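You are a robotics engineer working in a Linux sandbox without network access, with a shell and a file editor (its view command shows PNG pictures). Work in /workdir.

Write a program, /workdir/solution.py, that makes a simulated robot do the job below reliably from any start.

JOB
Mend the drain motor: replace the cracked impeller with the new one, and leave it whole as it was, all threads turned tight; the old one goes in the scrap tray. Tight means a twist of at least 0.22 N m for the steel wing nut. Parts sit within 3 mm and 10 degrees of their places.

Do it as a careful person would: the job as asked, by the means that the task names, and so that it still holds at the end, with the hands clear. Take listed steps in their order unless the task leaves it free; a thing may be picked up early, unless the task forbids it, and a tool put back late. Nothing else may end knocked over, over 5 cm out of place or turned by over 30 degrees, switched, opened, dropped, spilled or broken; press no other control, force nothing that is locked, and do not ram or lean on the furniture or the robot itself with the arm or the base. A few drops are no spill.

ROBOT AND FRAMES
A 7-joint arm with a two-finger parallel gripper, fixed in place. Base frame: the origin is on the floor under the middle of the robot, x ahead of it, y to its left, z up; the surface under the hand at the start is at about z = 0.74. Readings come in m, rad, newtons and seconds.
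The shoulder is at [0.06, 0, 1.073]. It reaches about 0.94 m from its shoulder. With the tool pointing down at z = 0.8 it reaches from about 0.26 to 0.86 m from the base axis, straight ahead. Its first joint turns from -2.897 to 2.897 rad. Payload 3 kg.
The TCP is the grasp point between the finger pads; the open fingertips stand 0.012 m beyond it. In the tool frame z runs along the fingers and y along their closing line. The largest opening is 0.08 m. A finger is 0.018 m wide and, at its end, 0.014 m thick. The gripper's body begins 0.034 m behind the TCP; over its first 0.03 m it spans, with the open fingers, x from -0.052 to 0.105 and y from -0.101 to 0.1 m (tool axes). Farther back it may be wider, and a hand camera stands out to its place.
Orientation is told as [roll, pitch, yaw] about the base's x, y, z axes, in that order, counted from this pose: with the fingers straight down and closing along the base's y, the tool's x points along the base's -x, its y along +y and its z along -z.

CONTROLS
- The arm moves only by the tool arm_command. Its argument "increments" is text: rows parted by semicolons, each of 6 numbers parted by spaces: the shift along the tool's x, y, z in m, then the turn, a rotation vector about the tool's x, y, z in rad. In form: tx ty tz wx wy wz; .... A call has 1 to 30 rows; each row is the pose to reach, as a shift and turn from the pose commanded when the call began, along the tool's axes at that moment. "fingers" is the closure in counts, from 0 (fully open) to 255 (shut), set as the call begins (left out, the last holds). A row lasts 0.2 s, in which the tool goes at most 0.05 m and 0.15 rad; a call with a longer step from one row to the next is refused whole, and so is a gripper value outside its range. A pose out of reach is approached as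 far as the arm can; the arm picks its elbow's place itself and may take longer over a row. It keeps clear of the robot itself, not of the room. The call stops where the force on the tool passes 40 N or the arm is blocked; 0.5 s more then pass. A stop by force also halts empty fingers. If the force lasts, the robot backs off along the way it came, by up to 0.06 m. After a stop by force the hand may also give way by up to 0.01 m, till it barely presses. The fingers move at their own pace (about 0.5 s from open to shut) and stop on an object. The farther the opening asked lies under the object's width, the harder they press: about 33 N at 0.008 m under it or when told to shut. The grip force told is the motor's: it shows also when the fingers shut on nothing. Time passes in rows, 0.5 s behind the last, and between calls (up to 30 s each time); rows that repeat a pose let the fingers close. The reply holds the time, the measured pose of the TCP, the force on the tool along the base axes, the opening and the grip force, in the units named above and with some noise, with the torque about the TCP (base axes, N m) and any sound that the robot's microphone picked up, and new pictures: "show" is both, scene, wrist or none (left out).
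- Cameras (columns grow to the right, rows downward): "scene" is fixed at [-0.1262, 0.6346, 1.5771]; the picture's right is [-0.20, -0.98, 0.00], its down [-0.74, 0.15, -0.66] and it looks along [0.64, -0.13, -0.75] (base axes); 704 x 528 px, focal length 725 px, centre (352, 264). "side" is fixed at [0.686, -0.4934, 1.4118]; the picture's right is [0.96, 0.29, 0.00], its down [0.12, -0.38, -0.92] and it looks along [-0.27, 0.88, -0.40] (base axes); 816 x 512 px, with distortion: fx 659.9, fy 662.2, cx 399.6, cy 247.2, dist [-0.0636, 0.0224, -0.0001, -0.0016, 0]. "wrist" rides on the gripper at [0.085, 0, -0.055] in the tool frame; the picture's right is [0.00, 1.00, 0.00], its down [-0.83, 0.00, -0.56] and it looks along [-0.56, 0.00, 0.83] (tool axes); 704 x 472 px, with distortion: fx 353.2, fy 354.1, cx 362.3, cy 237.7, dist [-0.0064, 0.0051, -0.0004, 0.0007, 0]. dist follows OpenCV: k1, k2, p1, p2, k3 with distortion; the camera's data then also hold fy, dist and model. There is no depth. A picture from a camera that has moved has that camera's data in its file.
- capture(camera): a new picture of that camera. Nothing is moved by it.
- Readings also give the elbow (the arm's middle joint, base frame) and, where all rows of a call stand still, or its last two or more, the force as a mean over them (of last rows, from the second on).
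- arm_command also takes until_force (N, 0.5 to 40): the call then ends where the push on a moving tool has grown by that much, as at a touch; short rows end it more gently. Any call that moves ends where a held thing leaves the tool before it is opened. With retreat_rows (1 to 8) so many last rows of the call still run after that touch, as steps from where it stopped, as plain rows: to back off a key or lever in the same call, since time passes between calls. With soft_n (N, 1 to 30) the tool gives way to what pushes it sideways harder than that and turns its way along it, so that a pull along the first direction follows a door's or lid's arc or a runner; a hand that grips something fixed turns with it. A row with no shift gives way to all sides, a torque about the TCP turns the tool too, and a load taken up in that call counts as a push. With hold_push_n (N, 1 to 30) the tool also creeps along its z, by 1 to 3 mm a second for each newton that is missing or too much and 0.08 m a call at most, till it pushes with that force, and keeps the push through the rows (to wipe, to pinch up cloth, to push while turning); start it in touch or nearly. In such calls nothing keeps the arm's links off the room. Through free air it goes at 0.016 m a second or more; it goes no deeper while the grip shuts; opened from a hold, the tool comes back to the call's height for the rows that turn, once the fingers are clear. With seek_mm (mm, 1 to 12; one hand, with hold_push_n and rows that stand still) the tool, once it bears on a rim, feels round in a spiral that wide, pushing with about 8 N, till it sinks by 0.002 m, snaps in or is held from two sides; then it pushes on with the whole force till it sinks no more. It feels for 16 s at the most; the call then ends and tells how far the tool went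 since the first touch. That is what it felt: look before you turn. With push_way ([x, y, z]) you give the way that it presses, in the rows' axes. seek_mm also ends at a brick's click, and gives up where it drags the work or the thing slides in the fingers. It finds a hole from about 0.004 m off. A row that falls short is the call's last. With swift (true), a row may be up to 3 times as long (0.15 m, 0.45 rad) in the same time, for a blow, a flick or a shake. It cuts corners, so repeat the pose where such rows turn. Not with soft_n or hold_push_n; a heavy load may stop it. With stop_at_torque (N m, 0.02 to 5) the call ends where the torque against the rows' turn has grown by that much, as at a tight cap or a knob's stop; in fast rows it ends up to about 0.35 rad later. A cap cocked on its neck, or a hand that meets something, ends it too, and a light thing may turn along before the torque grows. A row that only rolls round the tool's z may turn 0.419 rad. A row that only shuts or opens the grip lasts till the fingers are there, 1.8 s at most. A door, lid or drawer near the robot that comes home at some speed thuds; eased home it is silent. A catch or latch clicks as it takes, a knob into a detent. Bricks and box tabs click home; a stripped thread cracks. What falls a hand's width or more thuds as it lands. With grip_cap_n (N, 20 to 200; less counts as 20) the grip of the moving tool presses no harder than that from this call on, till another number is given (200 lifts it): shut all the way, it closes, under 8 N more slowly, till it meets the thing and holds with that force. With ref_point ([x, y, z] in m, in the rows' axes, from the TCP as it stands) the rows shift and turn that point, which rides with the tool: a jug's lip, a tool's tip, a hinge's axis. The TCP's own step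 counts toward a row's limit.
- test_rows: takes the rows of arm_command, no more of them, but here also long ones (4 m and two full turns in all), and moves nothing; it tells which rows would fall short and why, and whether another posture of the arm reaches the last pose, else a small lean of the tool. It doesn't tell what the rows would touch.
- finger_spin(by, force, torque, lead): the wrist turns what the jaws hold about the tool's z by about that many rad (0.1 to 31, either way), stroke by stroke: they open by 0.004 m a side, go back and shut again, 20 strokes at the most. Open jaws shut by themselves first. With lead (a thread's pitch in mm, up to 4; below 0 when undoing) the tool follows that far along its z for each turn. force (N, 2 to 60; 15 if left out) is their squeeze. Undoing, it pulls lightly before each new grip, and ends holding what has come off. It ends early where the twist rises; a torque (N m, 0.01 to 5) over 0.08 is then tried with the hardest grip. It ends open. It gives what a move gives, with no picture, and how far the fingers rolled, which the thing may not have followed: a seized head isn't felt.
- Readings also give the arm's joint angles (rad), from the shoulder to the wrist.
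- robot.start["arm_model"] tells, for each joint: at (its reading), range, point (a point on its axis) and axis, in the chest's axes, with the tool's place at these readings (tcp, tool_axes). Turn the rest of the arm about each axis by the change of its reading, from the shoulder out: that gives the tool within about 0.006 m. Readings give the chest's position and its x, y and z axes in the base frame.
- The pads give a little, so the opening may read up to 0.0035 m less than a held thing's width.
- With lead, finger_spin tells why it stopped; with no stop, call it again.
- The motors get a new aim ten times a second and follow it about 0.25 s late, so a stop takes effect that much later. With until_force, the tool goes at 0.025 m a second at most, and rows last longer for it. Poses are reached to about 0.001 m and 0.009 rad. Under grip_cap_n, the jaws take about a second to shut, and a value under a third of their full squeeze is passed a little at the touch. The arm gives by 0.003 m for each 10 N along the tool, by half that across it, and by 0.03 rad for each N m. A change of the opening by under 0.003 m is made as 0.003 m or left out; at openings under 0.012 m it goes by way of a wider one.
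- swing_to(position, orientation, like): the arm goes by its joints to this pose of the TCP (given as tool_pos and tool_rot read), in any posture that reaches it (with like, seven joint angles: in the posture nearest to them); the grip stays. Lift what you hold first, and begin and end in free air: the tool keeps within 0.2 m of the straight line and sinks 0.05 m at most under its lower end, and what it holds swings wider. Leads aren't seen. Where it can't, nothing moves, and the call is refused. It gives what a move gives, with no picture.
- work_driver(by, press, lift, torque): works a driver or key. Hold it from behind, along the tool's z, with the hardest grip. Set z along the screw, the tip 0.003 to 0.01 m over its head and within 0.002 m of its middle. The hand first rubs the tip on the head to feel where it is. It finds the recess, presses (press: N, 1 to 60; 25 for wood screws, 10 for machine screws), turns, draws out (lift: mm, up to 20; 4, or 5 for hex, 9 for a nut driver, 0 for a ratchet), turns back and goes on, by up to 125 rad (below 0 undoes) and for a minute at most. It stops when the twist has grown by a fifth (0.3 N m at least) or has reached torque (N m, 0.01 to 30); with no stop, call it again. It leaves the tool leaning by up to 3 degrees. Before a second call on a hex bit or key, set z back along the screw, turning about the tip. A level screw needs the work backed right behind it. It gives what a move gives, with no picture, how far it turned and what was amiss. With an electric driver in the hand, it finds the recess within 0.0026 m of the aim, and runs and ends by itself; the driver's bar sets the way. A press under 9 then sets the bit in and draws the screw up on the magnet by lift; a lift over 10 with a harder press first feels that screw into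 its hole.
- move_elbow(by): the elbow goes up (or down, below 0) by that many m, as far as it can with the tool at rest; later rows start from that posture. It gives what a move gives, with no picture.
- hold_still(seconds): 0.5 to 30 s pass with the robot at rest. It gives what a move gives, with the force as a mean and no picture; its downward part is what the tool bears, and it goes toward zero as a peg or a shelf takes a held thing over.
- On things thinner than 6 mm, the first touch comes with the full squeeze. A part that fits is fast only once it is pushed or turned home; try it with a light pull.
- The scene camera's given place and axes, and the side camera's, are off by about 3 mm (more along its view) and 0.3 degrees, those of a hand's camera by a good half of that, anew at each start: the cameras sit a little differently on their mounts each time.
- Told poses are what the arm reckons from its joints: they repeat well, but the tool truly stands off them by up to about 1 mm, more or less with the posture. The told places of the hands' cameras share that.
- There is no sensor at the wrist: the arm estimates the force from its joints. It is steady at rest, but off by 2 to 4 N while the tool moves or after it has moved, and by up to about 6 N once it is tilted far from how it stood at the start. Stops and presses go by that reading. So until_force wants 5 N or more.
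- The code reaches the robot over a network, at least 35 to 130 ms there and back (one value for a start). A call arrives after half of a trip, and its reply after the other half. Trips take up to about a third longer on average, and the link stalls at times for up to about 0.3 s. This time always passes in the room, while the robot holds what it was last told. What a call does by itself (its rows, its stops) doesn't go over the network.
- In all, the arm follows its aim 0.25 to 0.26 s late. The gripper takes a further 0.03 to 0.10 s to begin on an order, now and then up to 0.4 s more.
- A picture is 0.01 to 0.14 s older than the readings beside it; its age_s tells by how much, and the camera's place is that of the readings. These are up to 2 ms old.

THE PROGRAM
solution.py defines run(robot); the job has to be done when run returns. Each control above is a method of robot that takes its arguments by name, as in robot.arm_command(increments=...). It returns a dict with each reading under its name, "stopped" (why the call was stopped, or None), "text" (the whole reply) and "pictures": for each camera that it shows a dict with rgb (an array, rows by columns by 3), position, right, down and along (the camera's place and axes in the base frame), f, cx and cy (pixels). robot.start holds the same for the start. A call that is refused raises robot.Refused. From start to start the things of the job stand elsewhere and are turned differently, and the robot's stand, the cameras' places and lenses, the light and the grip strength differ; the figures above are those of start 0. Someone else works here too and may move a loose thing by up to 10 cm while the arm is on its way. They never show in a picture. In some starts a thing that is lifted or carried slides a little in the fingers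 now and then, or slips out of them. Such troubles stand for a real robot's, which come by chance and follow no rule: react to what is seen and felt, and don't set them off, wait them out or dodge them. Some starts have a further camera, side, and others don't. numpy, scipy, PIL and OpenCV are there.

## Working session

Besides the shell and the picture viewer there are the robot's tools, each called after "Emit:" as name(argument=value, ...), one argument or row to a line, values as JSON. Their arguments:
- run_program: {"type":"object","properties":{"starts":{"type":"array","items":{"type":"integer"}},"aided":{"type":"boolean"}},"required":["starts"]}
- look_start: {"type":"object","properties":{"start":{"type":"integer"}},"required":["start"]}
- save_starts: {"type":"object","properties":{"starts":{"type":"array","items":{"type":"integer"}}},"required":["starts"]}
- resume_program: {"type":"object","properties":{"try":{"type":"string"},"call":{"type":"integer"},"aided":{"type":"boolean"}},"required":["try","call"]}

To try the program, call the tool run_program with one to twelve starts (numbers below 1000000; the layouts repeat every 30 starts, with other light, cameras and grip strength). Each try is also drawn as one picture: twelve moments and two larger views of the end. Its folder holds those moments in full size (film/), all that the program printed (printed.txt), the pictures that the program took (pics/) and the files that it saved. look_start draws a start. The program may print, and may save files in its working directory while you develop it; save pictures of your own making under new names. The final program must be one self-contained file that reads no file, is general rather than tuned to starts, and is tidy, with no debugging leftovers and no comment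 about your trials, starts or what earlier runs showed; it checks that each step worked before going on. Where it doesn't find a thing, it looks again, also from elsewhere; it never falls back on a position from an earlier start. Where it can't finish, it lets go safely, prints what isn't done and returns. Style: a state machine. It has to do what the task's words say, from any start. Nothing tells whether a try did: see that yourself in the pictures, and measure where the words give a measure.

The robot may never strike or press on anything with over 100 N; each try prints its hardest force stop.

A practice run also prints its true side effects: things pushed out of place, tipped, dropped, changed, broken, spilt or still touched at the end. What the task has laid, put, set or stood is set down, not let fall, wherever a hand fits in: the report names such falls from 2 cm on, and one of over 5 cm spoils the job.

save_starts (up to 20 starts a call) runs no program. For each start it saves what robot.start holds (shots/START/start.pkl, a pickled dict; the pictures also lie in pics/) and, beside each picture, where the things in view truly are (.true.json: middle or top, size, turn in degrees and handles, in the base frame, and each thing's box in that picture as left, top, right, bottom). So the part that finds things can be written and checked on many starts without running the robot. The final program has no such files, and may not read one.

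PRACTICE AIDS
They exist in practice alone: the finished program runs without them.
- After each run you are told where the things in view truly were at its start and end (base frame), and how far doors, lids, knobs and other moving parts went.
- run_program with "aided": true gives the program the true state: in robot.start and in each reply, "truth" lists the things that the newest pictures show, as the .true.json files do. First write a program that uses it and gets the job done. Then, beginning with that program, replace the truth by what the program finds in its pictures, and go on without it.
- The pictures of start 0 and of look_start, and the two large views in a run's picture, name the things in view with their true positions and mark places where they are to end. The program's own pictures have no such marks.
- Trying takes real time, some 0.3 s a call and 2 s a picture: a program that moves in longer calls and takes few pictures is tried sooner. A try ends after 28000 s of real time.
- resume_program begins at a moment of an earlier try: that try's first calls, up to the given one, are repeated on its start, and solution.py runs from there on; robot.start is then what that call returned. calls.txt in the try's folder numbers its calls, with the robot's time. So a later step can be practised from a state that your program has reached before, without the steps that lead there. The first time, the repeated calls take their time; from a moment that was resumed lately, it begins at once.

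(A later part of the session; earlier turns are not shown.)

Emit:
run_program(
  starts=[0,5,8,14,20,23],
)

```text
start 0: the program ran to its end; ended at 20 s after 8 calls; force stops 0; side effects: none; picture: runs/013_start0/film.png
truly, at the start (base frame, m): new impeller middle [0.476, 0.635, 0.754], turned 53.0 degrees; impeller cover middle [0.356, 0.575, 0.859], turned -45.0 degrees; steel wing nut middle [0.327, 0.628, 0.872], turned -45.0 degrees; steel wing nut middle [0.409, 0.546, 0.872], turned -45.0 degrees; scrap tray top [0.541, 0.474, 0.744], turned 82.0 degrees
truly, at the end (base frame, m): new impeller middle [0.476, 0.635, 0.754], turned 53.0 degrees; impeller cover middle [0.356, 0.575, 0.859], turned -45.0 degrees; steel wing nut middle [0.327, 0.628, 0.872], turned -45.0 degrees; steel wing nut middle [0.409, 0.546, 0.872], turned -45.0 degrees; scrap tray top [0.541, 0.474, 0.744], turned 82.0 degrees; drain motor leaflet middle [0.538, 0.777, 0.873], turned -44.0 degrees; scrap tray middle [0.541, 0.474, 0.754], turned 82.0 degrees
[ 0.98  0.38  0.13  1.63 -0.06  1.13  1.25] [0.1601, 0.1668, 1.335]
[ 0.76  0.49  0.38  1.71 -0.22  0.98 -0.66] [0.196, 0.172, 1.315]
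[ 0.5   0.57  0.69  1.7  -0.41  1.02 -2.54] [0.232, 0.1539, 1.304]
0.66 0.59 [0.3672 0.588 ] 45.02 [ 0.7 -1.6 -1.4] [0.0008 0.0009 0.0002] [0.59, 0.64, 0.64, 0.63]

start 5: the program ran to its end; ended at 19 s after 8 calls; force stops 0; side effects: none; picture: runs/013_start5/film.png
truly, at the start (base frame, m): new impeller middle [0.61, 0.359, 0.754], turned 74.0 degrees; impeller cover middle [0.286, 0.505, 0.859], turned -45.0 degrees; steel wing nut middle [0.256, 0.557, 0.872], turned -45.0 degrees; steel wing nut middle [0.338, 0.475, 0.872], turned -45.0 degrees; scrap tray top [0.46, 0.317, 0.744], turned 147.0 degrees
truly, at the end (base frame, m): new impeller middle [0.61, 0.359, 0.754], turned 74.0 degrees; impeller cover middle [0.286, 0.505, 0.859], turned -45.0 degrees; steel wing nut middle [0.256, 0.557, 0.872], turned -45.0 degrees; steel wing nut middle [0.338, 0.475, 0.872], turned -45.0 degrees; scrap tray top [0.46, 0.317, 0.744], turned 147.0 degrees; drain motor leaflet middle [0.409, 0.669, 0.873], turned -48.0 degrees; scrap tray middle [0.46, 0.317, 0.754], turned 147.0 degrees
[ 0.91  0.1   0.24  2.03 -0.03  1.02  1.23] [0.113, 0.099, 1.38]
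[ 0.76  0.22  0.39  2.11 -0.11  0.84 -0.71] [0.141, 0.121, 1.365]
[ 0.6   0.23  0.56  2.12 -0.17  0.83 -2.66] [0.1519, 0.1149, 1.3639]
0.61 0.62 [0.2979 0.5169] 44.93 [-1.5  0.1 -3.1] [-0.0006 -0.0005  0.0021] [0.63, 0.64, 0.66, 0.65]

start 8: the program ran to its end; ended at 20 s after 8 calls; force stops 0; side effects: none; picture: runs/013_start8/film.png
truly, at the start (base frame, m): new impeller middle [0.241, 0.635, 0.754], turned 90.0 degrees; impeller cover middle [0.25, 0.469, 0.859], turned -45.0 degrees; steel wing nut middle [0.221, 0.522, 0.872], turned -45.0 degrees; steel wing nut middle [0.303, 0.44, 0.872], turned -45.0 degrees; scrap tray top [0.43, 0.413, 0.744], turned 179.0 degrees
truly, at the end (base frame, m): new impeller middle [0.241, 0.635, 0.754], turned 90.0 degrees; impeller cover middle [0.25, 0.469, 0.859], turned -45.0 degrees; steel wing nut middle [0.221, 0.522, 0.872], turned -45.0 degrees; steel wing nut middle [0.303, 0.44, 0.872], turned -45.0 degrees; scrap tray top [0.43, 0.413, 0.744], turned 179.0 degrees; scrap tray middle [0.43, 0.413, 0.754], turned 179.0 degrees; drain motor leaflet middle [0.464, 0.652, 0.873], turned -45.0 degrees
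[ 1.24 -0.04 -0.07  2.21 -0.01  0.98  1.22] [0.0881, 0.0629, 1.3919]
[ 1.18  0.07 -0.    2.29 -0.    0.78 -0.78] [0.1011, 0.0972, 1.3819]
[ 1.05  0.07  0.12  2.29 -0.01  0.78 -2.78] [0.104, 0.096, 1.3821]
0.61 0.64 [0.2615 0.4808] 45.04 [ 0.8 -1.   0.4] [-0.0007  0.0013  0.0013] [0.64, 0.64, 0.69, 0.64]

start 14: the program ran to its end; ended at 21 s after 8 calls; force stops 0; side effects: none; picture: runs/013_start14/film.png
truly, at the start (base frame, m): new impeller middle [0.405, 0.449, 0.754], turned 31.0 degrees; impeller cover middle [0.25, 0.682, 0.859], turned -45.0 degrees; steel wing nut middle [0.221, 0.734, 0.872], turned -45.0 degrees; steel wing nut middle [0.303, 0.652, 0.872], turned -45.0 degrees; scrap tray top [0.35, 0.575, 0.744], turned 40.0 degrees
truly, at the end (base frame, m): new impeller middle [0.405, 0.449, 0.754], turned 31.0 degrees; impeller cover middle [0.25, 0.682, 0.859], turned -45.0 degrees; steel wing nut middle [0.221, 0.734, 0.872], turned -45.0 degrees; steel wing nut middle [0.303, 0.652, 0.872], turned -45.0 degrees; scrap tray top [0.35, 0.575, 0.744], turned 40.0 degrees; drain motor leaflet middle [0.397, 0.832, 0.873], turned -55.0 degrees; scrap tray middle [0.35, 0.575, 0.754], turned 40.0 degrees
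[ 1.19  0.59  0.13  1.31 -0.08  1.25  1.26] [0.1401, 0.23, 1.29]
[ 0.98  0.69  0.41  1.4  -0.29  1.11 -0.64] [0.1769, 0.2341, 1.2681]
[ 0.76  0.79  0.74  1.39 -0.54  1.17 -2.51] [0.216, 0.224, 1.252]
0.63 0.62 [0.2622 0.6919] 44.87 [-1.1 -1.7 -1.2] [ 0.0008  0.0028 -0.001 ] [0.61, 0.67, 0.67, 0.59]

start 20: the program ran to its end; ended at 22 s after 8 calls; force stops 0; side effects: none; picture: runs/013_start20/film.png
truly, at the start (base frame, m): new impeller middle [0.615, 0.254, 0.754], turned -64.0 degrees; impeller cover middle [0.595, 0.159, 0.859], turned 0.0 degrees; steel wing nut middle [0.537, 0.175, 0.872], turned 0.0 degrees; steel wing nut middle [0.653, 0.175, 0.872], turned 0.0 degrees; scrap tray top [0.788, 0.132, 0.744], turned 11.0 degrees
truly, at the end (base frame, m): new impeller middle [0.615, 0.254, 0.754], turned -64.0 degrees; impeller cover middle [0.595, 0.159, 0.859], turned 0.0 degrees; steel wing nut middle [0.537, 0.175, 0.872], turned 0.0 degrees; steel wing nut middle [0.653, 0.175, 0.872], turned 0.0 degrees; scrap tray top [0.788, 0.132, 0.744], turned 11.0 degrees; drain motor leaflet middle [0.648, 0.424, 0.873], turned 4.0 degrees; scrap tray middle [0.788, 0.132, 0.754], turned 11.0 degrees
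[ 0.22  0.07  0.09  2.07 -0.01  1.    1.22] [0.1588, 0.03, 1.383]
[ 0.13  0.18  0.19  2.15 -0.04  0.82 -0.75] [0.1931, 0.032, 1.3699]
[-0.05  0.18  0.36  2.15 -0.08  0.82 -2.73] [0.1951, 0.0229, 1.3699]
0.66 0.62 [0.5952 0.1753] 90.36 [-1.9  1.3 -2.1] [-0.0035 -0.0005 -0.0003] [0.61, 0.64, 0.69, 0.66]

start 23: the program ran to its end; ended at 20 s after 8 calls; force stops 0; side effects: none; picture: runs/013_start23/film.png
truly, at the start (base frame, m): new impeller middle [0.719, 0.229, 0.754], turned 87.0 degrees; impeller cover middle [0.609, 0.205, 0.859], turned -90.0 degrees; steel wing nut middle [0.625, 0.263, 0.872], turned -90.0 degrees; steel wing nut middle [0.625, 0.147, 0.872], turned -90.0 degrees; scrap tray top [0.673, 0.036, 0.744], turned -80.0 degrees; feed board middle [0.585, -0.28, 0.746], turned 0.0 degrees; feed board middle [0.585, -0.205, 0.746], turned 0.0 degrees; pressure bar middle [0.585, -0.345, 0.747], turned 0.0 degrees; top bridge middle [0.585, -0.429, 0.75], turned 0.0 degrees
truly, at the end (base frame, m): new impeller middle [0.719, 0.229, 0.754], turned 87.0 degrees; impeller cover middle [0.609, 0.205, 0.859], turned -90.0 degrees; steel wing nut middle [0.625, 0.263, 0.872], turned -90.0 degrees; steel wing nut middle [0.625, 0.147, 0.872], turned -90.0 degrees; scrap tray top [0.673, 0.036, 0.744], turned -80.0 degrees; scrap tray middle [0.673, 0.036, 0.754], turned -80.0 degrees; drain motor leaflet middle [0.879, 0.158, 0.873], turned -87.0 degrees
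[ 0.41  0.18 -0.07  1.92  0.02  1.04  1.2 ] [0.188, 0.0499, 1.3692]
[ 0.28  0.28  0.07  2.   -0.02  0.86 -0.77] [0.2171, 0.051, 1.3551]
[ 0.04  0.29  0.32  2.   -0.12  0.86 -2.7 ] [0.224, 0.0332, 1.353]
0.66 0.66 [0.6244 0.2052] 0.08 [ 0.5  0.3 -2. ] [-0.0012  0.0022 -0.0009] [0.66, 0.64, 0.67, 0.65]
```

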